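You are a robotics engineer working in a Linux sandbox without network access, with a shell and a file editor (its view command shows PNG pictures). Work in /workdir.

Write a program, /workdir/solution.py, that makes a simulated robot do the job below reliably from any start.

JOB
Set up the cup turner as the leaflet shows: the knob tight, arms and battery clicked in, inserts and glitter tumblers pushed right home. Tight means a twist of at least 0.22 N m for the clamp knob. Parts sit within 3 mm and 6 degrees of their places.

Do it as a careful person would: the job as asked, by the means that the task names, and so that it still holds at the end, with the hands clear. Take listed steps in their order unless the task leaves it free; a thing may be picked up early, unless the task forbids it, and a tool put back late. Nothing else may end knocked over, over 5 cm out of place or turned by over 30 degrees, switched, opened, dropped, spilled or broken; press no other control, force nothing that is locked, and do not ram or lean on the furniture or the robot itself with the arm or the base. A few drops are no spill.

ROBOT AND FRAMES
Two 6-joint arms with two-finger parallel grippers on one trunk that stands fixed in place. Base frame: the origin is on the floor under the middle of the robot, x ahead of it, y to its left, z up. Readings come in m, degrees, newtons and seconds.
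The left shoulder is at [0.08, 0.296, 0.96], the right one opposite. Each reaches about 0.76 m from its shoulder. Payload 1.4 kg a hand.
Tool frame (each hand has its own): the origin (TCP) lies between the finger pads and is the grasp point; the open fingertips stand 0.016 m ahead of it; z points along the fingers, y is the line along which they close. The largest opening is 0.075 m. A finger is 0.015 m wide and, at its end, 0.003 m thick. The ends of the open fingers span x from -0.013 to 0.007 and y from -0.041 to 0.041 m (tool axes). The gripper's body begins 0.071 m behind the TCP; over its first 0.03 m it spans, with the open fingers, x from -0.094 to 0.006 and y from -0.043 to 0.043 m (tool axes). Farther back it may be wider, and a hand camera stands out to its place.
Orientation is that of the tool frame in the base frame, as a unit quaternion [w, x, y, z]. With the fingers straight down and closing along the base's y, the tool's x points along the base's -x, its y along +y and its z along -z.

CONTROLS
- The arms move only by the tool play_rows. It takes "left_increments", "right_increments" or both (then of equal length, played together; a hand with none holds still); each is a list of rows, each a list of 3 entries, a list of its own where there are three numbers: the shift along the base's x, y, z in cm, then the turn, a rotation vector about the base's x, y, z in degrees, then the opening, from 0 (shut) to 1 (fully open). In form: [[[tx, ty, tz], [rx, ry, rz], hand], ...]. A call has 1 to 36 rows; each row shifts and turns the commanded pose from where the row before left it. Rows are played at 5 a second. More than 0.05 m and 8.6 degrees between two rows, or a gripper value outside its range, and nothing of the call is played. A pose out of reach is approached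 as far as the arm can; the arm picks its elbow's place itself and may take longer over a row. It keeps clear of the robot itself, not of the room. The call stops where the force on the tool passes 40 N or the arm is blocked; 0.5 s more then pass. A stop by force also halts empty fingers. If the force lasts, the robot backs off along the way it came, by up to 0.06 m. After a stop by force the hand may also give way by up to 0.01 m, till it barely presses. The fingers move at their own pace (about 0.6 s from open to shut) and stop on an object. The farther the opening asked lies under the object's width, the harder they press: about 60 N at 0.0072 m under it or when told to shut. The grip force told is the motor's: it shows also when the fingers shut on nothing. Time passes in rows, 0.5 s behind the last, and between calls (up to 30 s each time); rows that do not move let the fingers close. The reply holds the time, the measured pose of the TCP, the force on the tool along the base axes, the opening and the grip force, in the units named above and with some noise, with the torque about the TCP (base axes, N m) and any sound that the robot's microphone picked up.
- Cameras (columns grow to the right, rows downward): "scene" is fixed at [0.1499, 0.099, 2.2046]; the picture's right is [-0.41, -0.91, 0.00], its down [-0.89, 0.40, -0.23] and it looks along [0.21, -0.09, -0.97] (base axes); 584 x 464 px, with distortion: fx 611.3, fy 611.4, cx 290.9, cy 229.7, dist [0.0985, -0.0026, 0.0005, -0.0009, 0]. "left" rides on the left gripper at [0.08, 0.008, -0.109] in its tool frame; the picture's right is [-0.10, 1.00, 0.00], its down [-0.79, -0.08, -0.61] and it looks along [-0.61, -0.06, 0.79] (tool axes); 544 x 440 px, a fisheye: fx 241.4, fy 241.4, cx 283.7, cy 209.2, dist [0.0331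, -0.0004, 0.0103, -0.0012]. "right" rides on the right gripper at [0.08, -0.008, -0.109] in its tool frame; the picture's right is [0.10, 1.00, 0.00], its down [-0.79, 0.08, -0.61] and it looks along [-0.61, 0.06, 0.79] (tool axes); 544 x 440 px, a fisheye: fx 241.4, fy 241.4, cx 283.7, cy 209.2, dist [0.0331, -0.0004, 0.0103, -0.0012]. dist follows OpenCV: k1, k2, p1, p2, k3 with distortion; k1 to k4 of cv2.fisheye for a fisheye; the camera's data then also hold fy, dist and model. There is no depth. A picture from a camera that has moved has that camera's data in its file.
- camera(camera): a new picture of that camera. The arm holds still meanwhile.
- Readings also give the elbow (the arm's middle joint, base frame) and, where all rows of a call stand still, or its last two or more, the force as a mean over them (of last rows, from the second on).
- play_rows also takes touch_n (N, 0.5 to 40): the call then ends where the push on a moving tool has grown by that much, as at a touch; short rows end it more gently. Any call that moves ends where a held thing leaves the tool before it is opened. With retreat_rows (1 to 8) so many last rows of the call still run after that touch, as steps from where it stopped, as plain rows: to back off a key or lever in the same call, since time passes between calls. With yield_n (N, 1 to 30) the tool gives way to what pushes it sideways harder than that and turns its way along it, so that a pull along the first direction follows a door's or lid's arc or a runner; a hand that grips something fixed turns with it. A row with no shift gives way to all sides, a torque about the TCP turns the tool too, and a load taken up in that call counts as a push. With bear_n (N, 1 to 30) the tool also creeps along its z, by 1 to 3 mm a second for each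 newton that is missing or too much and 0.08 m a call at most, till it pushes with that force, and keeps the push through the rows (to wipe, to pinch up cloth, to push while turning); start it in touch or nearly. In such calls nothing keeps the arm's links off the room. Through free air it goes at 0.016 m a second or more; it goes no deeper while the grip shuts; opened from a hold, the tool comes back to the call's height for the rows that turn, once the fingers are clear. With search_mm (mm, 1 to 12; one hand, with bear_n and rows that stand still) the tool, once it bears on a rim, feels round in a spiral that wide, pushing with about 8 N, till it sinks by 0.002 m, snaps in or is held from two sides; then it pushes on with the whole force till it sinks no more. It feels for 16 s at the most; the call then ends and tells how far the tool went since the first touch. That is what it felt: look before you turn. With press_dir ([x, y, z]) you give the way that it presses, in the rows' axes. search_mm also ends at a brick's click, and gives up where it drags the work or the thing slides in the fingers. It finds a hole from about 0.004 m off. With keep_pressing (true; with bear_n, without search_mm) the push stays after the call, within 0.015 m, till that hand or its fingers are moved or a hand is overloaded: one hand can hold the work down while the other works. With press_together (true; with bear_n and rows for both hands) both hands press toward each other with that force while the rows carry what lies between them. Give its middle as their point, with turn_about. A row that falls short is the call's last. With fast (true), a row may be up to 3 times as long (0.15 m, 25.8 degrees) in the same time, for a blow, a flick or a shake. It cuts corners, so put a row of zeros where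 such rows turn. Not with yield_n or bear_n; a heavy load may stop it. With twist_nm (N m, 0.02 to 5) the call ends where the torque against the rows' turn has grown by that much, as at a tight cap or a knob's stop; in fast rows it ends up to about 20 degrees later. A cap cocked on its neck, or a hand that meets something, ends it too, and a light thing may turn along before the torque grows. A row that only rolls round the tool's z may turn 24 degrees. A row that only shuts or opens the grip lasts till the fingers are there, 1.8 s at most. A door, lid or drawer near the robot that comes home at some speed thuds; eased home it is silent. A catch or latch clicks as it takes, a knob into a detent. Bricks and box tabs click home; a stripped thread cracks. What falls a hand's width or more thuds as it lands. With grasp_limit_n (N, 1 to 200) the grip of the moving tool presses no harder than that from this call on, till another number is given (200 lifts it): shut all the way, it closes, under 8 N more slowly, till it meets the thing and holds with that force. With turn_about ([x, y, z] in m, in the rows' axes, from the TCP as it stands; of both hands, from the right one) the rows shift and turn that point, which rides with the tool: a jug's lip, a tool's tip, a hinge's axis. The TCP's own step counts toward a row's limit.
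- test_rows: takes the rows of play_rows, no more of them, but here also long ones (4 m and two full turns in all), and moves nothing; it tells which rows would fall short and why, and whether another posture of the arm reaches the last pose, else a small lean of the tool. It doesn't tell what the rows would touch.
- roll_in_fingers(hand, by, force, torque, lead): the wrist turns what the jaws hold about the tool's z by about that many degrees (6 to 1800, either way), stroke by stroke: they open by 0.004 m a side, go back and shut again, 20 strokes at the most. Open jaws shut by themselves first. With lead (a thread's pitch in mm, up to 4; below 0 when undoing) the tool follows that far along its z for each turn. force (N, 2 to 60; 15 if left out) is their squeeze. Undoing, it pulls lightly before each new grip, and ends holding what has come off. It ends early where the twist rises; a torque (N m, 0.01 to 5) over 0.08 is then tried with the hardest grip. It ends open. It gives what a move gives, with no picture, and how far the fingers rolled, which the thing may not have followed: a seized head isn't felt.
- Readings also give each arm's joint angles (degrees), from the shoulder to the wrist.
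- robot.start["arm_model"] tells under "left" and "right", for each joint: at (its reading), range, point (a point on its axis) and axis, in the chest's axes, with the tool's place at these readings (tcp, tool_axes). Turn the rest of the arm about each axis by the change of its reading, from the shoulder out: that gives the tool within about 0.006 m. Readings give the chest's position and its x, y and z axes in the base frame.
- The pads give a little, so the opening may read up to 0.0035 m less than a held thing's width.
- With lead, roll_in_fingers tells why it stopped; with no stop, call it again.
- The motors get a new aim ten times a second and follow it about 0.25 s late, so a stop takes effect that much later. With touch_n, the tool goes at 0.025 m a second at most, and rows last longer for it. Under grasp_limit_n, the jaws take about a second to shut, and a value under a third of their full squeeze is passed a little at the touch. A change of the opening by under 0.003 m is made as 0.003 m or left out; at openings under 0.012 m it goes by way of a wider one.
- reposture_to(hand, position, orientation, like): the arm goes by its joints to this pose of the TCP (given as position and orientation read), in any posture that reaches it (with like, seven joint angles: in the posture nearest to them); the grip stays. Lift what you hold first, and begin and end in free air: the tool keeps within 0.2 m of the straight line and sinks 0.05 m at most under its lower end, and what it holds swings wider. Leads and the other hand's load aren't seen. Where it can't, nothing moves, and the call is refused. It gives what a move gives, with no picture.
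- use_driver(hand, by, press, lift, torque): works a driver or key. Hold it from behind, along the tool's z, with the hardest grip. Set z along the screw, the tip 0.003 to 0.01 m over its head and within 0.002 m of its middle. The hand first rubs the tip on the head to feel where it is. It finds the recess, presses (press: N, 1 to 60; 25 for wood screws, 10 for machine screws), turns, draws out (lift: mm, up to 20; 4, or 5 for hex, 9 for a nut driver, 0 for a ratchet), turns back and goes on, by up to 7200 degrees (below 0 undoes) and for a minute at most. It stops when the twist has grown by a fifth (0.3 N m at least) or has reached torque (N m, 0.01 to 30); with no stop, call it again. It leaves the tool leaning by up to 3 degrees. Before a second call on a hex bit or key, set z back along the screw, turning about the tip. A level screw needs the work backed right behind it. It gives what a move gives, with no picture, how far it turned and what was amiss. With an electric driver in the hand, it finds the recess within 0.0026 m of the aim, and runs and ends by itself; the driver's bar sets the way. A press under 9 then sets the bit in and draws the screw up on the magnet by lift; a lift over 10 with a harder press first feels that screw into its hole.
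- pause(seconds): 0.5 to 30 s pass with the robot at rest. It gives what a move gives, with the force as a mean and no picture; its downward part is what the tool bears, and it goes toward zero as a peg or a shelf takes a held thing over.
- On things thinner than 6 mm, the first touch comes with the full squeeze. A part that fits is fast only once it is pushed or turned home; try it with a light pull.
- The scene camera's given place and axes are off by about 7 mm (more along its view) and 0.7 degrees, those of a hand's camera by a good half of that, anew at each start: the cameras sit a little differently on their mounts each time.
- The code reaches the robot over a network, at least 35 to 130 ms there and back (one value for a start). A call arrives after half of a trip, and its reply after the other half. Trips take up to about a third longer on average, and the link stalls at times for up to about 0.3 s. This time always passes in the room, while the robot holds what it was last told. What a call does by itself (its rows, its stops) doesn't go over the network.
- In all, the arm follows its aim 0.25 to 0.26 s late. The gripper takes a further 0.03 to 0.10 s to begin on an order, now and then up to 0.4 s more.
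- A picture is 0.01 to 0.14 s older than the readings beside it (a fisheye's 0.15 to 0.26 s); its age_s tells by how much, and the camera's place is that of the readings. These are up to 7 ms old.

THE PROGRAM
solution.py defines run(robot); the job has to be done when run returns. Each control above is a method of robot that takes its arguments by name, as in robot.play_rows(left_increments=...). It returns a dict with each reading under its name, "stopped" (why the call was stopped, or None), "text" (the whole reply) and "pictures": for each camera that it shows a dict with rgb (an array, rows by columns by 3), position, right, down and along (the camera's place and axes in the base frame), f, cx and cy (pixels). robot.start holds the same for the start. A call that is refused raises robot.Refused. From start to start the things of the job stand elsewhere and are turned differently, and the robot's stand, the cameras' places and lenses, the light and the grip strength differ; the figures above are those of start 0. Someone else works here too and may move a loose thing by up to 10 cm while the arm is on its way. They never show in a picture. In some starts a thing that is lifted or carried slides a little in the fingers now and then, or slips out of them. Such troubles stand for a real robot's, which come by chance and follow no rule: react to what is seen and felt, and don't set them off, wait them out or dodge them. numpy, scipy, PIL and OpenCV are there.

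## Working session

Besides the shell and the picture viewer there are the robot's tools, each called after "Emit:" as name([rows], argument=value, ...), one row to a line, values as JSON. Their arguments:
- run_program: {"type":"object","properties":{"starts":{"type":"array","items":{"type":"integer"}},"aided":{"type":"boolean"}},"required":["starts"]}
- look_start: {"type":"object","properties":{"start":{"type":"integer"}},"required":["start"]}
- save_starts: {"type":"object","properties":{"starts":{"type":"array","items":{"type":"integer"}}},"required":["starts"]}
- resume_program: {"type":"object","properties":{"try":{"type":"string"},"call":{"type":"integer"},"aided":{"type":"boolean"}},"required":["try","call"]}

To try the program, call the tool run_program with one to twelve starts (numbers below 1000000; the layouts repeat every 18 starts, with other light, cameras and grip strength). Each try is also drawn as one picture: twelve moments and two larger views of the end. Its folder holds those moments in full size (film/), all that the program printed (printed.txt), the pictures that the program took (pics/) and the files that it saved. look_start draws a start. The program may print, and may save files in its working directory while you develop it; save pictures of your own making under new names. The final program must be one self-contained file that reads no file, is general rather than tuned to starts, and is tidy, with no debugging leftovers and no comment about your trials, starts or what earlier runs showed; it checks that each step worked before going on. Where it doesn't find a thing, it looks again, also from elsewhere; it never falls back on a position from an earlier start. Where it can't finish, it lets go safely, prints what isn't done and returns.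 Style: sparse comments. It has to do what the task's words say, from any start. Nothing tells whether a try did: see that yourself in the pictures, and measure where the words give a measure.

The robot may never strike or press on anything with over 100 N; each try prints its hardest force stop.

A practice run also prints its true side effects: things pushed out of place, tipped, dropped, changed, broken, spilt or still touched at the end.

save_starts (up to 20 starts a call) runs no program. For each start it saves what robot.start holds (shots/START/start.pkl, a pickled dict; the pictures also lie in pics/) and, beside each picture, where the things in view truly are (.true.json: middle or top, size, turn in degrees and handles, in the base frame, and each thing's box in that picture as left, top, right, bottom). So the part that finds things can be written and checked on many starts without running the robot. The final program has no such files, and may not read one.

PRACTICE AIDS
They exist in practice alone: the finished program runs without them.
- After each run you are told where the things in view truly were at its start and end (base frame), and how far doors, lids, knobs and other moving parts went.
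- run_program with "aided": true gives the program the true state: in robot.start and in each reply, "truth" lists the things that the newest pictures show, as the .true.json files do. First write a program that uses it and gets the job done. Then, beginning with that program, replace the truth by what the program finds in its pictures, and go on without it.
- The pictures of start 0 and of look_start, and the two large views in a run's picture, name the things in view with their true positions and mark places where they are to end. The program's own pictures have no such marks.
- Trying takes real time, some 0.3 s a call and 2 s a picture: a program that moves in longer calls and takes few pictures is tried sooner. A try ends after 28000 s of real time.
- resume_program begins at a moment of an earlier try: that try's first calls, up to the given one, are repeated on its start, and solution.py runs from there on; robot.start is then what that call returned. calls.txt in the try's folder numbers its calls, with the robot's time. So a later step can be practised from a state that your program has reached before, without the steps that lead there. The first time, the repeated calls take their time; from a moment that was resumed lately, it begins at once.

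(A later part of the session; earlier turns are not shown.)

```bash
cd /workdir; cat dev/p4_world.py dev/p5_grasp.py dev/p6_seats.py dev/p7_job.py
```

```text
# ---------------------------------------------------------------- the work place

def clearance(points, parts, most=0.03):
    """The least distance from the parts of each set of points (n, m, 3), up to most."""
    least = np.full(len(points), most)
    flat = points.reshape(-1, 3)
    low, high = flat.min(0) - most, flat.max(0) + most
    for part in parts:
        T = part.T
        corners = apply(T, part.shape.corners)
        a, b = corners.min(0), corners.max(0)
        if (a < high).all() and (b > low).all():
            near = np.nonzero(((flat > a - most) & (flat < b + most)).all(1))[0]
            if len(near):
                np.minimum.at(least, near // points.shape[1], part.shape.distance(apply(inv(T), flat[near])))
    return least


def swept(poses, points):
    poses = np.asarray(poses)
    return points @ np.swapaxes(poses[:, :3, :3], 1, 2) + poses[:, None, :3, 3]


def line(A, B, step=0.015):
    distance, angle = gap(A, B)
    n = int(max(distance / step, angle / 6)) + 1
    return [blend(A, B, (k + 1) / n) for k in range(n)]


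def resting(T, mm, degrees, tilt=0.15):
    """The spread of a thing that lies on something."""
    return spread((mm, mm, 0.15 + 0.6 * tilt), (tilt, tilt, degrees), level(T))


class World:
    """What the program believes about the table, kept up to date by the hands' pictures."""

    def __init__(self, robot):
        self.link = Link(robot)
        self.hands = [Hand(self.link, side) for side in ("left", "right")]
        self.board, self.base = None, None
        self.fixtures, self.parts = [], []

    def set_board(self, T):
        self.board = new_part("board", T)
        self.fixtures = [self.board] + [new_part(kind, np.eye(4), self.board) for kind in ("table", "leaflet", "wall")]

    def other(self, hand):
        return self.hands[1 - self.hands.index(hand)]

    def lying(self, but=()):
        return [part for part in self.parts if not isinstance(part.parent, Hand) and part not in but]

    def obstacles(self, hand, but=()):
        return self.fixtures + self.lying(but) + self.other(hand).bulk()

    def group(self, part):
        return [part] + [child for child in self.parts if child.parent is part]

    def look(self, hand, *sought):
        """Take a picture and fit the hand, the parts and what it holds to it; sought parts may be further off."""
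        view = hand.picture()
        if hand.held:
            rider = new_part(hand.held.kind, inv(hand.mount) @ hand.held.local, view)
            view.own.append(rider)
        scene = self.fixtures[:2] + self.lying() + self.other(hand).bulk()
        doubt = adjoint(inv(hand.mount)) @ hand.calibration.doubt(view.read)
        free = {view: (view.local, doubt)}
        free.update({part: (part.local, part.slack) for part in self.lying()})
        unsure = [member for part in sought if norm(part.slack[:3]) > 4 * MM for member in self.group(part)]
        locate(view, view, [self.board] + self.lying(unsure), scene, doubt)
        for part in sought:
            locate(view, part, self.group(part), scene, part.slack)
        edges = Edges(view, [self.board] + self.lying(), scene, 4)
        counts = np.bincount(edges.who, minlength=len(edges.parts))
        free = {thing: prior for thing, prior in free.items()
                if thing is view or sum(counts[edges.parts.index(p)] for p in self.group(thing)) >= 10}
        cover = adjust([edges], free, (2.0, 1.4, 1.0, 1.0))
        view.quality = edges.quality()
        view.seen = {part: (count, edges.quality(edges.who == k)) for k, (part, count) in enumerate(zip(edges.parts, counts))}
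        for part in (thing for thing in free if thing is not view):
            floor = resting(part.T, 0.4, 0.3, 0.03) if part.parent is None else spread(0.15, 0.2)
            part.slack = np.linalg.cholesky(cover[part] + floor @ floor.T)
        carry = adjoint(hand.mount)
        hand.calibration.learn(view.read, view.T @ inv(hand.mount), carry @ cover[view] @ carry.T)
        hand.update()
        if hand.held:
            view.held_quality = locate(view, rider, [rider], scene, hand.held.slack)
            hand.held.local = hand.mount @ rider.local
        return view

    def raised(self, hand, T, height):
        """T brought up to that height, and drawn towards the shoulder if need be."""
        T = moved(T, max(0, height - T[2, 3]) * EZ)
        inward = unit((hand.linkage.points[0] - T[:3, 3]) * (1, 1, 0))
        options = np.array([moved(T, inward * 0.015 * k) for k in range(12)])
        return options[np.argmax(hand.reaches(options) > 2)]

    def route(self, hand, goal, margin=0.02):
        """A free way to the goal: up, across by the joints, down."""
        start, points, obstacles = hand.T, hand.skin(), self.obstacles(hand)
        ends = clearance(swept([start, goal], points), obstacles) - 1.5 * MM
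        for height in np.r_[0, np.arange(0.82, 1.07, 0.03)]:
            a, b = (self.raised(hand, T, height) if T[2, 3] < height else T for T in (start, goal))
            qa, qb = hand.linkage.inverse(np.array([a, b]))[0]
            n = int(np.abs(qb - qa).max() / (3 * DEG)) + 1
            across = hand.linkage.forward(qa + np.outer(np.arange(1, n + 1) / n, qb - qa))[0]
            path = np.array(line(start, a) + list(across[:-1]) + [b] + line(b, goal))
            away = [norm(path[:, :3, 3] - T[:3, 3], axis=1) for T in (start, goal)]
            needed = np.minimum(margin, np.minimum(ends[0] + 0.1 * away[0], ends[1] + 0.1 * away[1]))
            if (hand.linkage.inverse(path)[1] > 0).all() and (clearance(swept(path, points), obstacles) > needed).all():
                return path
        return None

    def travel(self, hand, goal, speed=0.04):
        path = self.route(hand, goal)
        if path is None:
            raise Trouble("no free way for the %s hand" % hand.side)
        reply = hand.go(*path, speed=speed)
        if reply["stopped"] or gap(hand.T, goal)[0] > 0.025:
            raise Trouble("the %s hand was held up on its way" % hand.side)

    def park(self, hand):
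        sign = np.sign(hand.linkage.points[0][1])
        y = np.clip(self.board.T[1, 3] + sign * 0.46, -0.42, 0.48)
        goal = pose((0.26, y, 1.0)) @ turn(EY, -10) @ DOWN
        if gap(hand.T, goal)[0] > 0.03:
            self.travel(hand, goal)

# ---------------------------------------------------------------- grasps

PAD_AHEAD = 10.0
HOVER = 0.05


def turns(axis, step, span=360):
    return [turn(axis, a) for a in range(0, span, step)]


def round_pinches(places, width, step=15):
    return [((x, 0, 0), T[:3, 1], width, cost) for x, cost in places for T in turns(EX, step, 180)]


# Point between the pads, closing axis, width (mm) and how little it is liked.
PINCHES = {
    "base": [((BLOCK_X, POST_Y, 80), axis, 14, 0) for axis in (EX, EY)],
    "motor": [((0, 0, 12), EY, 46, 0), ((0, 0, 22), EY, 46, 0.5), ((0, 0, 24), EX, 49.6, 1.0)],
    "bar": [((0, y, z), EX, 27.4, abs(y) / 40 + (z - 4) / 3) for y in (-50, -25, 0, 25, 50) for z in (4, 6)],
    "knob": [((0, 0, 4), T[:3, 1], 29.4, 0) for T in turns(EZ, 60, 180)]
    + [((0, 0, 5), T[:3, 0], 33.5, 1.5) for T in turns(EZ, 60, 180)],
    "pan": [((x, 0, 2), EY, 58, abs(x) / 50) for x in (-25, 0, 25)]
    + [((x, 0, 6), EX, 2, 2.5) for x in (-51, 51)],
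    "arm": [((39, 0, 0), axis, 24, 0) for axis in (EY, EZ)] + round_pinches([(15, 1.5)], 15.8),
    "insert": round_pinches([(-6, 0)], 50),
    "red": round_pinches([(-15, 0)], 56.2),
    "blue": round_pinches([(-15, 0)], 56.2),
    "battery": [((0, 0, 9), EY, 30, 0), ((0, -4, 7), EX, 44, 0.3), ((0, -4, 0), EZ, 42, 0.6)],
}
SYMMETRIES = {"motor": [np.eye(4)], "bar": turns(EZ, 180), "knob": turns(EZ, 15), "pan": turns(EZ, 180),
              "arm": turns(EX, 90), "insert": turns(EX, 15), "red": turns(EX, 15), "blue": turns(EX, 15),
              "battery": [np.eye(4)]}
STANCES = {"motor": [shift(z=31)], "bar": [shift(z=5)], "knob": [shift(z=10.5)], "pan": [shift(z=8.5)],
           "arm": [shift(z=12)], "battery": [shift(z=21), shift(z=15) @ turn(EX, -90)],
           "insert": [shift(z=26) @ turn(EY, a) for a in (-90, 90)],
           "red": [shift(z=50) @ turn(EY, -90)], "blue": [shift(z=50) @ turn(EY, -90)]}


class Grasps:
    """All the ways to take one kind of part: the tool's poses in the part's frame."""

    def __init__(self, kind):
        found = []
        for point, axis, width, cost in PINCHES[kind]:
            first = unit(np.cross(axis, EX if abs(axis[0]) < 0.01 else EZ))
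            for y in (axis, -axis):
                start = pose(np.array(point) * MM, np.c_[np.cross(y, first), y, first])
                found += [(start @ T @ shift(z=-PAD_AHEAD), width * MM, cost) for T in turns(EY, 10)]
        T, width, cost = map(np.array, zip(*found))
        free = clearance(swept(T, BODY_SKIN), [new_part(kind, np.eye(4))]) > 6 * MM
        self.T, self.width, self.cost = T[free], width[free], cost[free]

    def costs(self, hand, T):
        """How awkward each grasp is for this hand with the part at T; inf where it can't be had."""
        tools = T @ self.T
        tilt = np.arccos(np.clip(-tools[:, 2, 2], -1, 1)) / DEG
        cost = np.full(len(tools), np.inf)
        k = np.nonzero(tilt < 66)[0]
        above = tools[k] + pose(HOVER * EZ) - np.eye(4)
        room = np.minimum(hand.reaches(tools[k]), hand.reaches(above) + 3)
        awkward = ((tilt[k] - 20) / 40) ** 2 + 8 / np.maximum(room, 1) + 2 * tools[k, 2, 1] ** 2 + self.cost[k] / 2
        cost[k] = np.where(room > 4, awkward, np.inf)
        return cost


class Place:
    """A pose for a part, and the straight way that it is moved to get there."""

    def __init__(self, T, way=-EZ, run=0.0, final=False):
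        self.T, self.way, self.run, self.final = T, way, run, final


class Move:
    """One lift of a part: the hand, its grasp, where it goes, and the room beside the fingers at both ends."""

    def __init__(self, hand, grasp, width, place, gaps):
        self.hand, self.grasp, self.width, self.place, self.gaps = hand, grasp, width, place, gaps


class Planner:
    LIFT_COST = 5.0

    def __init__(self, world):
        self.world = world
        self.grasps = {kind: Grasps(kind) for kind in PINCHES}

    def finger_room(self, part, place, grasp, width, gaps=(8, 5, 3)):
        """How far (m) the fingers can open to each side there, or 0 if the hand doesn't fit."""
        obstacles = self.world.fixtures + self.world.lying([part])
        tool = place.T @ grasp
        poses = [moved(tool, EZ * h) for h in (0, 0.015, 0.03, HOVER)]
        poses += [moved(tool, -place.way * s) for s in np.arange(place.run, 0, -0.015)]
        if clearance(swept(poses, BODY_SKIN), obstacles).min() < 7 * MM:
            return 0
        for side in np.array(gaps) * MM:
            fingers = swept(poses, finger_skin(min(width + 2 * side, FULL_WIDTH)))
            if clearance(fingers, obstacles[:2]).min() > 1.2 * MM and clearance(fingers, obstacles[2:]).min() > 2.5 * MM:
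                return side
        return 0

    def spots(self, part, count=8, keep_out=()):
        """Free places on the board, far from other things and from each other."""
        grid = np.array([(x, y, 6) for x in range(-135, 136, 30) for y in range(-360, 361, 30)]) * MM
        grid = apply(self.world.board.T, grid)
        others = np.vstack([apply(p.T, SKINS[p.kind]) for p in self.world.lying([part]) + list(keep_out)])
        room = cKDTree(others[:, :2]).query(grid[:, :2])[0]
        merit = np.minimum(room, 0.09) - 0.1 * np.abs(grid[:, 0] - 0.36) - 0.03 * np.abs(grid[:, 1])
        found = []
        for k in np.argsort(-merit):
            if room[k] > 0.03 and len(found) < count and all(norm(grid[k] - p) > 0.07 for p in found):
                found.append(grid[k])
        return [p - 6 * MM * EZ for p in found]

    def stops(self, part, keep_out=()):
        """Places where the part could be put down."""
        poses = [pose(p) @ yaw @ stance for p in self.spots(part, keep_out=keep_out)
                 for yaw in turns(EZ, 15) for stance in STANCES[part.kind]]
        points = swept(poses, SKINS[part.kind][::3])
        free = clearance(points, self.world.lying([part]) + list(keep_out)) > 0.014
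        on_board = (np.abs(apply(inv(self.world.board.T), points)[..., :2]) < np.array(BOARD_SIZE) * MM / 2).all((1, 2))
        return [Place(T) for T, ok in zip(poses, free & on_board) if ok]

    def chain(self, part, places, hands, lifts, last_hands):
        """The cheapest series of at most that many lifts from where the part lies to a final place."""
        grasps = self.grasps[part.kind]
        places = [Place(part.T)] + places
        cost = np.array([np.r_[tuple(grasps.costs(hand, place.T) + (hand not in last_hands and place.final) * 1e3
                                     for hand in hands)] for place in places])
        final = np.array([place.final for place in places])
        rooms, n = {}, len(grasps.T)
        for _ in range(2500):
            to_go, choices = np.where(final, 0.0, np.inf), []
            for _ in range(lifts):
                arrive = cost + to_go[:, None]
                total = cost + arrive.min(0) + self.LIFT_COST
                choices.append((total.argmin(1), arrive.argmin(0)))
                to_go = np.where(final, 0.0, total.min(1))
            if to_go[0] > 500:
                break
            here, moves = 0, []
            for best, target in reversed(choices):
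                g, there = best[here], target[best[here]]
                grasp, width = grasps.T[g % n], grasps.width[g % n]
                for end in (here, there):
                    if (end, g % n) not in rooms:
                        rooms[end, g % n] = self.finger_room(part, places[end], grasp, width)
                        cost[end, g % n::n] += 0.008 / rooms[end, g % n] - 1 if rooms[end, g % n] else np.inf
                gaps = rooms[here, g % n], rooms[there, g % n]
                if not min(gaps):
                    break
                moves.append(Move(hands[g // n], grasp, width, places[there], gaps))
                if final[there]:
                    return to_go[0], moves
                here = there
        return np.inf, []

    def next_move(self, part, goals, last_hands=None):
        hands = self.world.hands
        cost, moves = self.chain(part, goals, hands, 1, last_hands or hands)
        if cost > 2 * self.LIFT_COST + 2:
            cost, moves = self.chain(part, goals + self.stops(part), hands, 4, last_hands or hands)
        if not moves:
            raise Trouble("no way to take the " + part.kind)
        self.last = cost, moves
        return moves[0]

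# ---------------------------------------------------------------- where the parts belong

SHAFT_Z = POCKET_FLOOR + 40
ARM_X = BLOCK_X - 24.8 - 1 - 52.5
INSERT_X = ARM_X - 2.6 - 26
TUMBLER_X = INSERT_X - 26 - 1.5 + 50


class Seat:
    """A part's place in the base's frame, the way it goes in, over what length (mm), and the seat it hangs on."""

    def __init__(self, kind, at, way, engaged, on=None):
        self.kind, self.local, self.way, self.engaged, self.on = kind, shift(*at), way, engaged * MM, on
        self.part = None

    def pose(self, base):
        if self.on is None:
            return base.T @ self.local
        same = min(SYMMETRIES[self.on.kind], key=lambda S: gap(self.on.part.local @ S, self.on.local)[1])
        return self.on.part.T @ same @ inv(self.on.local) @ self.local

    def direction(self, base):
        return self.pose(base)[:3, :3] @ self.way

    def places(self, base):
        T, way = self.pose(base), self.direction(base)
        return [Place(T @ same, way, self.engaged + 0.012, True) for same in SYMMETRIES[self.kind]]


def seats():
    """The leaflet's steps 2 to 9, in order."""
    motors = [Seat("motor", (BLOCK_X, y, POCKET_FLOOR + 31), -EZ, 14) for y in STATIONS]
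    clamp = [Seat("bar", (BLOCK_X, POST_Y, POCKET_FLOOR + 67), -EZ, 8), Seat("knob", (BLOCK_X, POST_Y, 114.5), -EZ, 14)]
    pans = [Seat("pan", (PAN_X, y, PLATE_TOP + 8.5), -EZ, 2) for y in STATIONS]
    arms = [Seat("arm", (ARM_X, y, SHAFT_Z), EX, 17, on) for y, on in zip(STATIONS, motors)]
    inserts = [Seat("insert", (INSERT_X, y, SHAFT_Z), EX, 50, on) for y, on in zip(STATIONS, arms)]
    tumblers = [Seat(kind, (TUMBLER_X, y, SHAFT_Z), EX, 98, on) for kind, y, on in zip(("red", "blue"), STATIONS, inserts)]
    return motors + clamp + pans + arms + inserts + tumblers + [Seat("battery", (*DOCK, PLATE_TOP + 21), -EZ, 12)]

# ---------------------------------------------------------------- the job

class Job:
    def __init__(self, world):
        self.world, self.planner, self.seats = world, Planner(world), seats()

    def take(self, part, move):
        world, hand = self.world, move.hand
        world.park(world.other(hand))
        hand.opening = min((move.width + 2 * move.gaps[0]) / FULL_WIDTH, 1.0)
        world.travel(hand, moved(part.T @ move.grasp, HOVER * EZ))
        part.slack = resting(part.T, 2.0, 2.0, 0.5)
        world.look(hand, part)
        hand.creep(part.T @ move.grasp, -EZ, (35, 22, 12))
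        world.look(hand, part)
        hand.creep(part.T @ move.grasp, -EZ, (5, 1.5, 0))
        hand.jaws(0)
        part.attach(hand)
        hand.held, hand.held_width = part, hand.width
        part.slack = spread((1.5, 1.5, 1.5), (2, 3, 2), inv(part.local))
        hand.step(HOVER * EZ, speed=0.015)
        world.look(hand)

    def release(self, hand, gap, parent=None):
        part = hand.held
        hand.jaws(hand.width + 2 * gap + 1 * MM)
        part.attach(parent)
        hand.held = None
        hand.step(HOVER * EZ, speed=0.012)

    def put(self, move):
        world, hand, part = self.world, move.hand, move.hand.held
        world.travel(hand, moved(move.place.T @ inv(part.local), 0.03 * EZ))
        world.look(hand)
        hand.go(moved(move.place.T @ inv(part.local), 0.005 * EZ), speed=0.012)
        hand.shift_to(moved(move.place.T @ inv(part.local), -0.002 * EZ), speed=0.003)
        self.release(hand, move.gaps[1])
        part.T, part.slack = move.place.T, resting(move.place.T, 2.5, 3)
        world.look(hand, part)

    def fetch(self, part, seat):
        while True:
            move = self.planner.next_move(part, seat.places(self.world.base))
            LOG('MOVE', part.kind, self.planner.last[0], [(m.hand.side, m.width, m.gaps) for m in self.planner.last[1]])
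            self.take(part, move)
            if move.place.final:
                return move
            self.put(move)

    def line_up(self, hand, seat, aim):
        """Bring the held part to aim (given in its seat's frame), looking on the way."""
        world, part = self.world, hand.held
        way = seat.direction(world.base)

        def tool():
            return seat.pose(world.base) @ aim @ inv(part.local)

        world.travel(hand, moved(tool(), -0.016 * way))
        sought = [world.base] + ([seat.on.part] if seat.on else [])
        world.base.slack = resting(world.base.T, 1.0, 0.5, 0.05)
        world.look(hand, *sought)
        hand.creep(tool(), way, (12, 9, 6.5))
        world.look(hand, *sought)
        hand.creep(tool(), way, (4.5, 3, 1.5, 0))

    def offset(self, hand, seat, same):
        return inv(seat.pose(self.world.base) @ same) @ hand.held.T

    def corner_in(self, hand, seat, same, size):
        """Dip one corner into the pocket, draw it into the pocket's corner and stand the part up there."""
        part, base = hand.held, self.world.base
        toward = -np.sign((inv(seat.pose(base)) @ hand.T)[:3, 2] * (1, 1, 0) + (1e-3, 1e-3, 0))
        toward = np.array([1, -np.sign(seat.local[1, 3] - POST_Y * MM), 0])
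        corner = pose((toward - EZ) * size / 2 * MM)

        def tipped(degrees, inside, depth):
            lean = turn(np.cross(EZ, toward), degrees)
            return pose((seat.engaged - depth * MM) * EZ - toward * inside * MM) @ corner @ lean @ inv(corner) @ same

        self.line_up(hand, seat, tipped(6, 2, -2))
        LOG('OFF', P6(inv(tipped(6, 2, -2)) @ same @ self.offset(hand, seat, same)))
        start = hand.aim @ inv(hand.read)
        path = [tipped(6, 2, 5), tipped(6, -3.5, 5), tipped(3, -3.5, 5), tipped(0, -3, 6), tipped(0, -1.5, 9), tipped(0, 0, 12)]
        aims = [start @ hand.calibration.reading(seat.pose(base) @ T @ inv(part.local)) for T in path]
        for a in aims:
            hand.play(hand.rows_along([a], 0.003))
            LOG('OFF', P6(self.offset(hand, seat, same)))
```

```bash
cd /workdir; cat dev/lab.py dev/truth.py dev/load.py dev/dbg.py dev/show.py dev/mk.sh dev/mont.py; echo ------; cat tmp/e6.py; echo ------; cat tmp/e8.py; echo -----; cat tmp/dry.py
```

```text
import pickle,time,sys
_f=open('log.txt','w')
np.set_printoptions(precision=1,suppress=True,linewidth=200)
def LOG(*a): print(*a,file=_f,flush=True)
def P6(T): return '[%s|%s]'%(' '.join('%.1f'%v for v in T[:3,3]*1e3),' '.join('%.1f'%v for v in rotvec(T)/DEG))
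def render(view,parts,scene,sc=2):
    im=cv2.resize((view.rgb[...,::-1]*255).astype(np.uint8),None,fx=sc,fy=sc,interpolation=cv2.INTER_CUBIC)
    e=Edges(view,parts,scene,4)
    if e.count:
        off,w=e.match(np.zeros(e.count),1.0)
        for (u,v),ww in zip(e.uv,w/np.maximum(e.weight,1e-6)):
            cv2.circle(im,(int(((u+.5)*sc-.5)*8),int(((v+.5)*sc-.5)*8)),6,(0,255,0) if ww>0.25 else (0,0,255),-1,cv2.LINE_AA,3)
    return np.ascontiguousarray(im[::-1,::-1])
_call=Link.call;_n=[0]
def call(self,name,**a):
    r=_call(self,name,**a);_n[0]+=1
    if name!='camera':
        h=a.get('hand') or ('left' if 'left_increments' in a else 'right')
        o={k:(np.round(v,2).tolist() if not isinstance(v,(bool,str)) else v) for k,v in a.items() if 'incr' not in k}
        txt=r.get('text','')
        extra={k:v for k,v in r.items() if not k.startswith(("stopped","the left tool","the right tool")) and k not in('text','truth','pictures','t','stopped','chest position','chest axes') and not k.startswith(('left_','right_','left j','right j'))}
        if h+'_position' in r:LOG('  #%d t%.0f'%(_n[0],r['t']),name[:4],h[0],len(a.get(h+'_increments',[])),o or '',np.array(r[h+'_position'])*1e3,'F',np.array(r[h+'_ft_force']),'M',r[h+'_torque'],'w%.1f g%.0f'%(r[h+'_width']*1e3,r[h+'_grip_force']),r['stopped'] or '',extra or '')
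        if set(o)&{'bear_n','twist_nm','by'} or r['stopped']:LOG('     TEXT',[l for l in txt.split('\n') if not l.startswith(('left_','right_','chest','t:','left j','right j'))])
    if r.get('truth'):self.truth=r['truth']
    return r
Link.call=call
_look=World.look
def look(self,hand,*sought):
    t0=time.process_time();before=hand.T;g=hand.held.local if hand.held else None;old={p:p.T for p in sought}
    view=_look(self,hand,*sought)
    LOG(' look #%d'%_n[0],hand.side,'q%.2f'%view.quality,'corr',P6(inv(before)@hand.T),' '.join('%s:%d/%.2f'%(p.kind,*v) for p,v in view.seen.items() if v[0]>=10),'cpu%.1f'%(time.process_time()-t0))
    for p in sought:LOG('   sought',p.kind,'moved',P6(inv(old[p])@p.T))
    if g is not None:LOG('   held q%.2f'%view.held_quality,'moved',P6(inv(g)@hand.held.local))
    cv2.imwrite('v%03d.jpg'%_n[0],render(view,[self.board]+self.lying()+view.own[:2]+view.own[3:],self.fixtures[:2]+self.lying()),[1,88])
    return view
World.look=look
def aided_world(robot):
    w=World(robot);seen={}
    def add(tr):
        for t in tr:seen.setdefault((t['name'],tuple(t['centre'])),t)
    add(robot.start['truth'])
    for hand in w.hands:
        views=[]
        T=pose((0.26,0.3*np.sign(hand.linkage.points[0][1]),1.0))@turn(EY,-15)@DOWN
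        hand.go(T)
        for width in (0.075,0.045):
            hand.jaws(width,rest=2);views.append(hand.picture());add(w.link.truth)
        hand.find_mount(views);LOG('mount',hand.side,P6(inv(hand.told_mount)@hand.mount))
    add(w.link.call('camera',camera='scene')['truth'])
    for kind,T in truth_list(seen.values()):
        if kind=='board':w.set_board(T)
        else:
            p=new_part(kind,T);p.slack=resting(T,1.0,1.0);w.parts.append(p)
    w.base=[p for p in w.parts if p.kind=='base'][0]
    LOG([p.kind for p in w.parts],w.board is not None)
    return w
def tool(p,yaw,tilt): return pose(p)@turn(EZ,yaw)@turn(EY,-tilt)@DOWN
def checkpoint(job,tag='',**extra):
    l=job.world.link;r,last=l.robot,l.last;l.robot=None;l.last={k:v for k,v in last.items() if k!='pictures'}
    import io
    class Pk(pickle.Pickler):
        def persistent_id(s,o):
            if isinstance(o,type) and o.__name__ in globals() and globals()[o.__name__] is o and o.__module__==Job.__module__:return 'c'+o.__name__
            if isinstance(o,Shape):return 's'+[k for k,v in SHAPES.items() if v is o][0]
            if isinstance(o,Planner):return 'p'
    with open('ck_%d.pkl'%_n[0],'wb') as f:Pk(f).dump((job,_n[0],extra))
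    l.robot,l.last=r,last;LOG('CHECKPOINT',_n[0],tag)
def restore(robot,path):
    class Up(pickle.Unpickler):
        def persistent_load(s,i):return None if i=='p' else globals()[i[1:]] if i[0]=='c' else SHAPES[i[1:]]
    job,_n[0],extra=Up(open(path,'rb')).load();job.world.link.robot=robot;job.planner=Planner(job.world)
    return job,extra
def TRUTH(w,*names):
    tr=w.link.call('camera',camera='scene')['truth'];b=[t for t in tr if t['name']=='turner base']
    B=truth_list(b)[0][1] if b else w.base.T
    LOG('TRUTH base',b and (b[0]['centre'],b[0]['yaw'],b[0]['tilt']),[(t['name'],apply(inv(B),t['centre'])*1e3,t['yaw'],t['tilt']) for t in tr if any(n in t['name'] for n in names)])
def nearest(w,seat):
    c=[p for p in w.parts if p.kind==seat.kind and p.parent is None]
    return min(c,key=lambda p:-(inv(w.board.T)@p.T)[1,3]*np.sign(seat.local[1,3]))

def truth_list(things):
    """(kind, T) from truth entries; tilted things only roughly."""
    out=[]
    for t in things:
        c=np.array(t['centre']);n=t['name'];Y=turn(EZ,t['yaw']+90)
        if n=='turner base':out.append(('base',pose([c[0],c[1],0.748])@Y))
        elif n=='work board':out.append(('board',pose([c[0],c[1],0.748])@Y))
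        elif n=='cup rest':out.append(('rest',pose([c[0],c[1],0.748])@Y))
        elif n=='turner motor':out.append(('motor',pose(c)@Y@shift(9.1)))
        elif n=='turner arm':out.append(('arm',pose(c)@Y))
        elif n=='cup insert':out.append(('insert',pose(c)@Y))
        elif n=='glitter tumbler':out.append(('blue' if c[1]>0.1 else 'red',pose(c)@Y))
        elif n=='clamp bar':out.append(('bar',pose(c)@Y))
        elif n=='drip pan':out.append(('pan',pose(c)@Y))
        elif n=='clamp knob':out.append(('knob',pose(c)@Y@turn(EY,t['tilt'])))
        elif n=='battery pack':out.append(('battery',pose(c)@turn(EZ,t['yaw']+BY)@turn(EX,-90)))
    return out
BY=-90
import os,glob
os.environ['OMP_NUM_THREADS']='1';os.environ['OPENBLAS_NUM_THREADS']='1'
for _f in sorted(glob.glob('/workdir/dev/p[0-9]_*.py'))+['/workdir/dev/truth.py','/workdir/dev/dbg.py']:
    exec(compile(open(_f).read(),_f,'exec'))
import pickle,json,glob,os,sys,time
sys.path.insert(0,'/workdir/dev')
from mont import mont
def start_truth(i):
    th={}
    for c in ['scene','left','right']:
        for t in json.load(open(f'/workdir/shots/{i%18}/pics/000_{c}.true.json'))['things']:
            th.setdefault((t['name'],tuple(t['centre'])),t)
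    return list(th.values())
def tool_pose(rep,h):
    q=rep[h+'_orientation'];return pose(rep[h+'_position'],Rotation.from_quat([q[1],q[2],q[3],q[0]]).as_matrix())
def draw(view,parts,scene,sc=3,crop=None,flip=True):
    im=cv2.resize((view.rgb[...,::-1]*255).astype(np.uint8),None,fx=sc,fy=sc,interpolation=cv2.INTER_CUBIC)
    e=Edges(view,parts,scene,4)
    if e.count:
        off,w=e.match(np.zeros(e.count),1.0)
        for (u,v),ww in zip(e.uv,w/e.weight):
            cv2.circle(im,(int(((u+.5)*sc-.5)*8),int(((v+.5)*sc-.5)*8)),9 if sc>=3 else 6,(0,255,0) if ww>0.25 else (0,0,255),-1,cv2.LINE_AA,3)
    if crop:im=im[int(crop[1]*sc):int(crop[3]*sc),int(crop[0]*sc):int(crop[2]*sc)]
    return np.ascontiguousarray(im[::-1,::-1]) if flip else im
def mount_of(i,h):
    s=pickle.load(open(f'/workdir/shots/{i}/start.pkl','rb'))
    return inv(tool_pose(s,h))@camera_pose(s['pictures'][h])
class FakeRobot:
    def __init__(s,i): s.start=pickle.load(open(f'/workdir/shots/{i}/start.pkl','rb'))
def fake_world(i):
    w=World(FakeRobot(i));tl=truth_list(start_truth(i));B=[T for k,T in tl if k=='board']
    if B:B=B[0]
    else:
        a=[T for k,T in tl if k=='arm'];B=pose(np.mean([T[:3,3] for T in a],0)*(1,1,0)+(0,0,.748),a[0][:3,:3])@shift(73)
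    w.set_board(B)
    w.parts=[new_part(k,T) for k,T in tl if k not in('board','rest')]+[new_part('rest',B@shift(-18,y)) for y in(278,-278)]
    w.base=[p for p in w.parts if p.kind=='base'][0]
    for h in w.hands:
        sign=np.sign(h.linkage.points[0][1]);y=np.clip(B[1,3]+sign*0.46,-0.42,0.48);h.T=pose((0.26,y,1.0))@turn(EY,-10)@DOWN
    return w
def describe(T):
    z=T[:3,2];return 't%d/y%d'%(np.degrees(np.arccos(-z[2])),heading(-T[:3,0]))
import sys,re
f=sys.argv[1];a=int(sys.argv[2]) if len(sys.argv)>2 else 0;b=int(sys.argv[3]) if len(sys.argv)>3 else 10**6
lvl=int(sys.argv[4]) if len(sys.argv)>4 else 0
n=0;pend=None
for l in open(f if f.endswith('txt') else f+'/log.txt'):
    m=re.search(r'#(\d+)',l)
    if m:n=int(m.group(1))
    if a<=n<=b:
        l=l.rstrip()
        l=re.sub(r'; the commanded pose (is now the measured one|now lies on the row.s line, as far along as the tool got)','',l).replace('the force on the tool changed by as much as was asked','TOUCH').replace('np.float64','').replace('array','')
        if l.startswith('     TEXT'):
            l=re.sub(r",? ?['\"]stopped in row[^\]]*",'',l)
            if l.endswith('[]'):continue
        if l.startswith(' look') and lvl<2:l=re.sub(r' (board|rest):\S+','',l);l=re.sub(r' \w+:\d+/0\.(4[5-9]|[5-9]\d)','',l);l=re.sub(r' \w+:\d\d?/\S+| cpu\S+','',l)
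        if l.startswith('  #') and lvl<2 and 'twist' not in l:l=re.sub(r' M \[[^\]]*\]','',l)
        l=re.sub(r' +',' ',l)[:420]
        if lvl==0:
            if l.startswith((' look',' sought',' held')):continue
            if l.startswith(' #') and '{' not in l and 'stopped' not in l:pend=l;continue
            if l.startswith('OFF') and pend:l=l+'  <'+re.sub(r' t\d+ play . \d+ \[[^\]]*\]','',pend);pend=None
        print(l)
#!/bin/bash
cat "$@" > /workdir/solution.py
import sys,cv2,numpy as np,pickle
def load(f):
    if f.endswith('.pkl'):
        d=pickle.load(open(f,'rb'));return np.ascontiguousarray(list(d['pictures'].values())[0]['rgb'][...,::-1])
    return cv2.imread(f)
def mont(ims,cols,out,sc=1,labels=None):
    ims=[cv2.resize(i,None,fx=sc,fy=sc,interpolation=cv2.INTER_CUBIC if sc>=1 else cv2.INTER_AREA) for i in ims]
    H=max(i.shape[0] for i in ims);W=max(i.shape[1] for i in ims)
    rows=-(-len(ims)//cols);g=np.zeros((rows*H,cols*W,3),np.uint8)
    for k,i in enumerate(ims):
        g[k//cols*H:k//cols*H+i.shape[0],k%cols*W:k%cols*W+i.shape[1]]=i
        if labels:cv2.putText(g,labels[k],(k%cols*W+3,k//cols*H+14),0,0.5,(0,255,255),1)
    cv2.imwrite(out,g)
if __name__=='__main__':
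    out,cols,sc=sys.argv[1],int(sys.argv[2]),float(sys.argv[3])
    mont([load(f) for f in sys.argv[4:]],cols,out,sc,[f.split('/')[-1] for f in sys.argv[4:]])
------

def run(robot):
    w=aided_world(robot);L,R=w.hands;base=w.base;job=Job(w)
    for h,sg in ((L,1),(R,-1)):
        w.park(w.other(h))
        for p,yaw,tilt in [((0.30,0.2,0.97),-20,15),((0.36,0.22,0.92),20,25),((0.36,0.1,0.95),-40,20)]:
            w.travel(h,tool((p[0],p[1]*sg+0.03,p[2]),yaw*sg,tilt));w.look(h)
    for seat in job.seats[:4]:
        part=nearest(w,seat);move=job.fetch(part,seat);h=move.hand
        same=inv(seat.pose(base))@move.place.T;same[:3,3]=0
        def off():
            o=job.offset(h,seat,same);LOG('OFF',P6(o));return o[2,3]*1e3
        if seat.kind=='motor':
            job.corner_in(h,seat,same,np.array([49.6,46,62]))
        else:
            job.line_up(h,seat,pose((seat.engaged+0.0015)*EZ)@same);off()
            checkpoint(job,seat.kind,side=h.side,same=same)
            if seat.kind=='knob':break
            h.step(-0.005*EZ,speed=0.003)
            if off()>seat.engaged*1e3-1.8:
                h.play([h.aim],bear_n=8,search_mm=3,press_dir=[0,0,-1])
        h.step(-(off()+2)*MM*EZ,speed=0.004);off();h.relax()
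        job.release(h,move.gaps[1],base);seat.part=part;part.local=seat.local@same;part.slack=spread(1,1.5);w.look(h,base,part)
        TRUTH(w,seat.kind)
------

def run(robot):
    job,x=restore(robot,'/workdir/runs/011_start15/ck_147.pkl');w=job.world;L,R=w.hands;base=w.base;h=L;same=x['same'];seat=job.seats[3];part=h.held
    def off():
        o=inv(seat.pose(base))@h.T;LOG('OFF',P6(o),'yaw %.1f'%heading(-h.T[:3,0]),w.link.last['left_torque']);return o[2,3]*1e3
    h.step(-0.011*EZ,speed=0.003);off();TRUTH(w,'knob')
    G=part.local;c=seat.pose(base)@same;part.attach(base);h.held=None;z=5.5
    def arc(a,b,z):
        n=int(abs(a-b)/6)+1
        return [c@shift(z=z)@turn(EZ,t)@inv(G) for t in np.linspace(a,b,n+1)[1:]]
    h.go(*arc(0,-60,z),speed=0.02)
    for k in range(24):
        h.opening=0.043/.075;h.go(*arc(-60,-60,z)*2,*arc(-60,60,z),speed=0.02);h.jaws(0);z=max(z-.3,0)
        r=h.go(*arc(60,-60,z),speed=0.02,twist_nm=0.2);off()
        if k%3==2 or r['stopped']:TRUTH(w,'knob')
        if r['stopped']:break
    LOG([t for t in w.link.truth if 'knob' in t['name']])
    part.local=seat.local@turn(EZ,heading(h.T[:3,1])+60);seat.part=part
    checkpoint(job,'knob stop',c=c,G=G,z=z)
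    for k in range(14):
        P=pose(c[:3,3]);h.play([P@turn(EZ,-2)@inv(P)@h.aim],rest=2);off()
        if k%3==1:TRUTH(w,'knob')
    h.relax();h.jaws(0.042);h.step(0.04*EZ)
-----
exec(open('/workdir/dev/load.py').read())
bx,by,byaw=map(float,sys.argv[1:4]);ids=list(map(int,sys.argv[4:])) or range(18)
pl=None
for i in ids:
    w=fake_world(i);t0=time.time()
    if pl is None:pl=Planner(w)
    pl.world=w
    w.base.T=w.board.T@shift(bx,by)@turn(EZ,byaw);out=[]
    for seat in seats():
        c=[p for p in w.parts if p.kind==seat.kind and p.parent is None]
        part=min(c,key=lambda p:-(inv(w.board.T)@p.T)[1,3]*np.sign(seat.local[1,3]))
        try:
            pl.next_move(part,seat.places(w.base));cost,mv=pl.last
            out.append('%s %s %s %.0f'%(seat.kind[:3],''.join(m.hand.side[0] for m in mv),describe(mv[-1].place.T@mv[-1].grasp),cost-5*len(mv)))
        except Trouble:out.append(seat.kind.upper()+' FAIL')
        part.parent=w.base;part.local=seat.local
    print(i,w.board.T[:2,3].round(2),'|'.join(out),'%.0fs'%(time.time()-t0),flush=True)
```

```bash
cd /workdir; ls; ls start0/pics shots/0/pics; python3 tmp/tab.py; ls runs/013_start15 | head -30; cat runs/013_start15/calls.txt | tail -50 | cut -c1-150
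```

```text
dev
pics
runs
shots
solution.py
start0
tmp
shots/0/pics:
000_left.json
000_left.png
000_left.true.json
000_right.json
000_right.png
000_right.true.json
000_scene.json
000_scene.png
000_scene.true.json

start0/pics:
000_left.json
000_left.png
000_right.json
000_right.png
000_scene.json
000_scene.png
start 0 board [0.511 0.105 0.744] -88.0 base [0.526, 0.105, 0.807] -88.0 L [0.3185, 0.2332, 0.9747] R [0.2823, -0.4336, 0.9742] cam [0.1499 0.099  2.2046]
start 1 board [0.367 0.047 0.744] -90.0 base [0.382, 0.047, 0.807] -90.0 L [0.3089, 0.1298, 0.9744] R [0.302, -0.1417, 0.9748] cam [0.1939 0.2452 1.8679]
start 2 board [0.421 0.    0.744] -88.0 base [0.427, 0.028, 0.807] -88.0 L [0.3129, 0.1163, 0.9757] R [0.2508, -0.1103, 1.0254] cam [ 0.08   -0.1687  1.7894]
start 3 board [0.513 0.016 0.744] -91.0 base [0.528, 0.016, 0.807] -91.0 L [0.2651, 0.4527, 1.0092] R [0.3033, -0.1418, 0.9746] cam [0.1873 0.2398 1.7939]
start 4 board [0.445 0.116 0.76 ] -90.0 base [0.459, 0.116, 0.807] -90.0 L [0.2016, 0.5187, 0.9751] R [0.3002, -0.392, 0.9711] cam [0.0488 0.1609 1.8176]
    pack(162,-322,15 y96 t90) bar(-160,170,5 y-4 t0) knob(-167,-26,10 y-27 t0) pan(-105,-405,8 y-136 t0) pan(39,383,8 y-38 t0) base(14,0,59 y0 t0) motor(65,-169,31 y90 t90) motor(80,185,31 y0 t90)
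start 5 board [0.41  0.027 0.76 ] -90.0 base [0.424, 0.026, 0.807] -90.0 L [0.2982, 0.1506, 0.9964] R [0.3096, -0.1248, 0.9968] cam [0.1405 0.2044 1.8833]
    pack(-140,-381,15 y88 t90) bar(-131,45,5 y0 t0) knob(-200,-104,7 y166 t90) pan(48,399,8 y69 t0) pan(91,-412,8 y119 t8) base(14,-1,59 y0 t0) motor(63,-170,31 y90 t90) motor(81,184,31 y0 t90)
start 6 board [0.466 0.135 0.76 ] -92.0 base [0.495, 0.166, 0.807] 176.0 L [0.2626, 0.294, 0.9755] R [0.3091, -0.367, 0.9724] cam [ 0.2436 -0.1018  1.852 ]
    pack(-6,-354,15 y83 t90) bar(-177,106,3 y-173 t17) knob(-195,-194,7 y2 t90) pan(-166,-46,8 y-104 t0) pan(-127,400,8 y-82 t0) base(28,32,59 y-92 t0) motor(66,-168,31 y90 t90) motor(81,186,31 y0 t90)
start 7 board [0.463 0.104 0.744] -88.0 base [0.478, 0.105, 0.807] -88.0 L [0.3051, 0.2499, 0.9742] R [0.2861, -0.4187, 0.9737] cam [0.2157 0.0367 1.8578]
    pack(-41,-417,14 y0 t85) bar(-129,46,5 y0 t0) knob(-194,-97,2 y-72 t0) pan(22,389,8 y-171 t0) pan(170,-340,8 y-120 t9) base(15,0,59 y0 t0) motor(64,-169,31 y90 t90) motor(82,184,31 y0 t90)
start 8 board [0.411 0.065 0.744] -91.0 base [0.426, 0.065, 0.807] -91.0 L [0.3005, 0.1465, 0.9746] R [0.2657, -0.0652, 0.9746] cam [ 0.1954 -0.0381  1.9266]
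    pack(143,-188,15 y107 t90) bar(-131,44,5 y0 t0) knob(-189,-133,6 y-35 t58) pan(-151,-365,8 y7 t0) pan(-74,417,8 y100 t8) base(15,0,59 y0 t0) motor(66,-169,31 y90 t90) motor(80,185,31 y0 t90)
start 9 board [0.397 0.045 0.76 ] -91.0 base [0.432, 0.08, 0.807] -176.0 L [0.3301, 0.2174, 0.9754] R [0.3171, -0.1073, 0.9758] cam [0.0258 0.8569 1.2707]
    pack(175,-282,13 y90 t110) bar(-130,45,5 y0 t0) knob(-161,-65,10 y-168 t0) pan(34,-391,8 y147 t0) pan(33,393,8 y88 t0) base(34,36,59 y-85 t0) motor(64,-171,31 y90 t90) motor(82,183,31 y0 t90)
start 10 board [ 0.517 -0.024  0.744] -90.0 base [0.532, -0.024, 0.807] -90.0 L [0.3148, 0.113, 0.9746] R [0.2453, -0.4815, 1.0121] cam [0.1936 0.1402 2.2147]
    pack(-189,-249,12 y-90 t81) bar(-130,45,5 y0 t0) knob(-120,-121,10 y165 t0) pan(-85,426,7 y-29 t7) pan(156,-353,8 y-89 t0) base(15,0,59 y0 t0) motor(64,-169,31 y90 t90) motor(81,184,31 y0 t90)
start 11 board [0.41  0.092 0.744] -90.0 base [0.442, 0.114, 0.807] 89.0 L [0.3228, 0.2277, 0.9755] R [0.2882, -0.4217, 0.9733] cam [ 0.1614 -0.0084  1.8779]
    pack(127,-200,15 y117 t90) bar(-160,35,5 y165 t0) knob(-142,-78,10 y151 t0) pan(-9,413,8 y95 t8) pan(179,-386,7 y-99 t11) base(32,22,59 y179 t0) motor(65,-169,31 y90 t90) motor(81,185,31 y0 t90)
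start 12 board [0.468 0.064 0.744] -93.0 base [0.483, 0.063, 0.807] -93.0 L [0.2998, 0.1466, 1.0224] R [0.2779, -0.4389, 0.972] cam [-0.0216  0.0307  2.1748]
    pack(138,-354,15 y105 t90) bar(-131,45,5 y0 t0) knob(-164,-63,10 y77 t0) pan(7,-380,8 y-92 t0) pan(45,416,8 y-94 t8) base(15,-0,59 y0 t0) motor(65,-169,31 y90 t90) motor(81,185,31 y0 t90)
start 13 board [0.373 0.022 0.744] -91.0 base [0.442, 0.019, 0.807] 176.0 L [0.3023, 0.1418, 1.0125] R [0.2953, -0.1551, 0.999] cam [ 0.1918 -0.2919  1.8654]
    pack(162,-316,15 y94 t90) bar(-168,88,5 y-7 t0) knob(-152,-112,10 y-71 t0) pan(5,389,8 y38 t0) pan(137,-416,8 y-11 t11) base(69,-2,59 y-93 t0) motor(66,-169,31 y90 t90) motor(80,185,31 y0 t90)
start 14 board [0.471 0.071 0.76 ] -89.0 base [0.476, 0.086, 0.807] 86.0 L [0.3403, 0.1998, 0.9755] R [0.3211, -0.0927, 0.9756] cam [0.1897 0.299  1.7766]
    pack(13,-362,15 y36 t90) bar(-163,30,5 y-18 t0) knob(-169,-137,10 y-122 t0) pan(57,400,8 y170 t0) pan(168,-180,8 y-88 t0) base(5,15,59 y175 t0) motor(64,-169,31 y90 t90) motor(82,185,31 y0 t90)
start 15 board [0.418 0.044 0.744] -89.0 base [0.433, 0.044, 0.807] -89.0 L [0.3058, 0.1367, 0.9745] R [0.3213, -0.0924, 0.9743] cam [0.0726 0.7542 1.4508]
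    pack(-176,-188,13 y-90 t96) bar(-130,44,5 y0 t0) knob(-109,-113,10 y-174 t0) pan(-35,-417,8 y92 t8) pan(23,390,8 y38 t0) base(15,-0,59 y0 t0) motor(66,-168,31 y90 t90) motor(79,186,31 y0 t90)
start 16 board [0.496 0.073 0.744] -90.0 base [0.511, 0.073, 0.807] -90.0 L [0.2947, 0.1587, 0.9748] R [0.2747, -0.4417, 1.0083] cam [0.0969 0.1074 2.2001]
    pack(140,-339,15 y107 t90) bar(-130,45,5 y0 t0) knob(-158,-127,10 y-87 t0) pan(-85,-394,8 y65 t0) pan(-80,412,8 y-147 t9) base(15,0,59 y0 t0) motor(64,-169,31 y90 t90) motor(82,184,31 y0 t90)
start 17 board [ 0.509 -0.028  0.744] -89.0 base [0.524, -0.027, 0.807] -89.0 L [0.3203, 0.0934, 0.9747] R [0.3046, -0.1371, 0.9975] cam [0.1586 0.8608 1.0823]
    pack(129,-187,15 y112 t90) bar(-132,70,5 y178 t0) knob(-182,0,2 y158 t0) pan(-115,-390,8 y-110 t0) pan(-75,407,8 y145 t0) base(15,1,59 y0 t0) motor(66,-168,31 y90 t90) motor(79,186,31 y0 t90)
calls.txt
ck_210.pkl
film
film.png
log.txt
pics
printed.txt
solution.py
183 284.6 s play_rows
184 289.0 s play_rows
185 290.0 s play_rows
186 294.3 s play_rows
187 298.7 s play_rows
188 299.7 s play_rows
189 304.4 s play_rows
190 304.5 s camera
191 309.1 s play_rows
192 310.1 s play_rows
193 314.8 s play_rows
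194 319.1 s play_rows
195 320.1 s play_rows
196 324.4 s play_rows
197 328.7 s play_rows
198 330.2 s play_rows
199 334.7 s play_rows
200 334.8 s camera
201 339.4 s play_rows
202 340.9 s play_rows
203 345.2 s play_rows
204 349.6 s play_rows
205 351.6 s play_rows
206 355.9 s play_rows
207 360.4 s play_rows
208 362.0 s play_rows
209 367.7 s play_rows
210 367.8 s camera
211 369.0 s play_rows
212 370.2 s play_rows
213 370.3 s camera
214 371.5 s play_rows
215 372.7 s play_rows
216 373.9 s play_rows
217 373.9 s camera
218 375.2 s play_rows
219 376.4 s play_rows
220 377.6 s play_rows
221 377.6 s camera
222 378.9 s play_rows
223 380.1 s play_rows
224 381.2 s play_rows
225 381.3 s camera
226 382.5 s play_rows
227 383.7 s play_rows
228 384.9 s play_rows
229 385.0 s camera
230 386.2 s play_rows
231 387.2 s play_rows
232 389.0 s play_rows
```

View /workdir/start0/pics/000_scene.png

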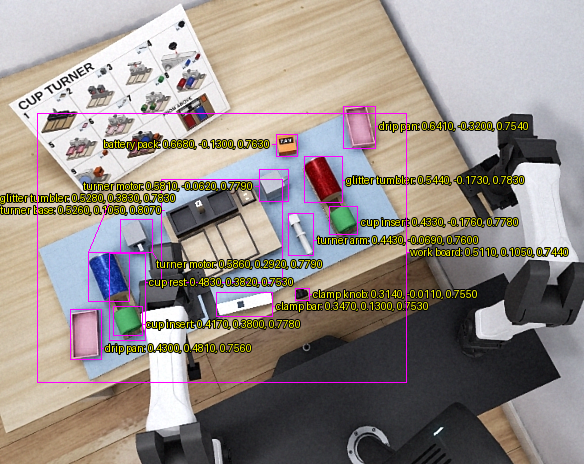

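```bash
cd /workdir; ls pics tmp/*.png; python3 dev/show.py runs/013_start15 205 240 1 | cut -c1-220 | tail -20
```

```text
tmp/a.png
tmp/b.png
tmp/g0.png
tmp/g1.png
tmp/g2.png

pics:
 #220 t378 play l 3 [493.9 71.6 875.2] F [ 3.8 -2. 2.6] w28.8 g56
OFF [3.1 6.3 13.9|121.3 114.8 -18.4] yaw -91.9 [-0.09, -0.54, 0.26]
TRUTH base ([0.433, 0.046, 0.807], -88.0, 0) [('clamp knob', ([ 62.7, 18.8, 114. ]), 89.0, 0)]
 #222 t379 play l 3 [494.5 71.5 875. ] F [-8. 2.4 0.1] w28.8 g56
OFF [3.9 6.1 13.7|123.4 113.1 -18.8] yaw -93.7 [-0.1, -0.51, 0.3]
 #223 t380 play l 3 [494.4 71.6 875.1] F [-7.4 1.7 0.7] w28.8 g56
OFF [3.9 6.1 13.8|125.3 111.1 -19.3] yaw -95.6 [-0.12, -0.47, 0.3]
 #224 t381 play l 3 [493.5 71.2 874.9] F [ 3.2 -2.5 1.7] w28.8 g57
OFF [3.0 5.6 13.6|127.2 109.0 -19.4] yaw -97.5 [0.25, 0.16, 0.26]
TRUTH base ([0.433, 0.046, 0.807], -88.0, 0) [('clamp knob', ([ 62.7, 18.8, 114. ]), 84.0, 0)]
 #226 t382 play l 3 [493.6 71.5 874.9] F [ 5.8 -3.8 1.4] w28.8 g56
OFF [3.2 5.8 13.6|128.5 107.6 -19.6] yaw -98.9 [0.21, 0.23, 0.3]
 #227 t384 play l 3 [493.9 71.5 874.7] F [-6.8 2.4 0.4] w28.8 g56
OFF [3.6 5.6 13.4|130.9 105.3 -20.1] yaw -101.0 [-0.19, -0.48, 0.36]
 #228 t385 play l 3 [494.1 71.4 874.9] F [-7.4 2.3 0.5] w28.8 g56
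OFF [3.9 5.4 13.5|132.7 103.3 -20.4] yaw -102.9 [-0.08, -0.44, 0.39]
TRUTH base ([0.433, 0.046, 0.807], -88.0, 0) [('clamp knob', ([ 62.7, 18.8, 114. ]), 78.0, 0)]
 #230 t386 play l 3 [493.4 70.6 874.5] F [-13.4 7.6 0.2] w28.8 g56
 #231 t387 play l 1 [493.3 70.9 874. ] F [ 3.8 -2.3 1.6] w41.7 g0
 #232 t389 play l 6 [493.6 71.2 914.4] F [-3.9 1. -1.3] w41.7 g0
```

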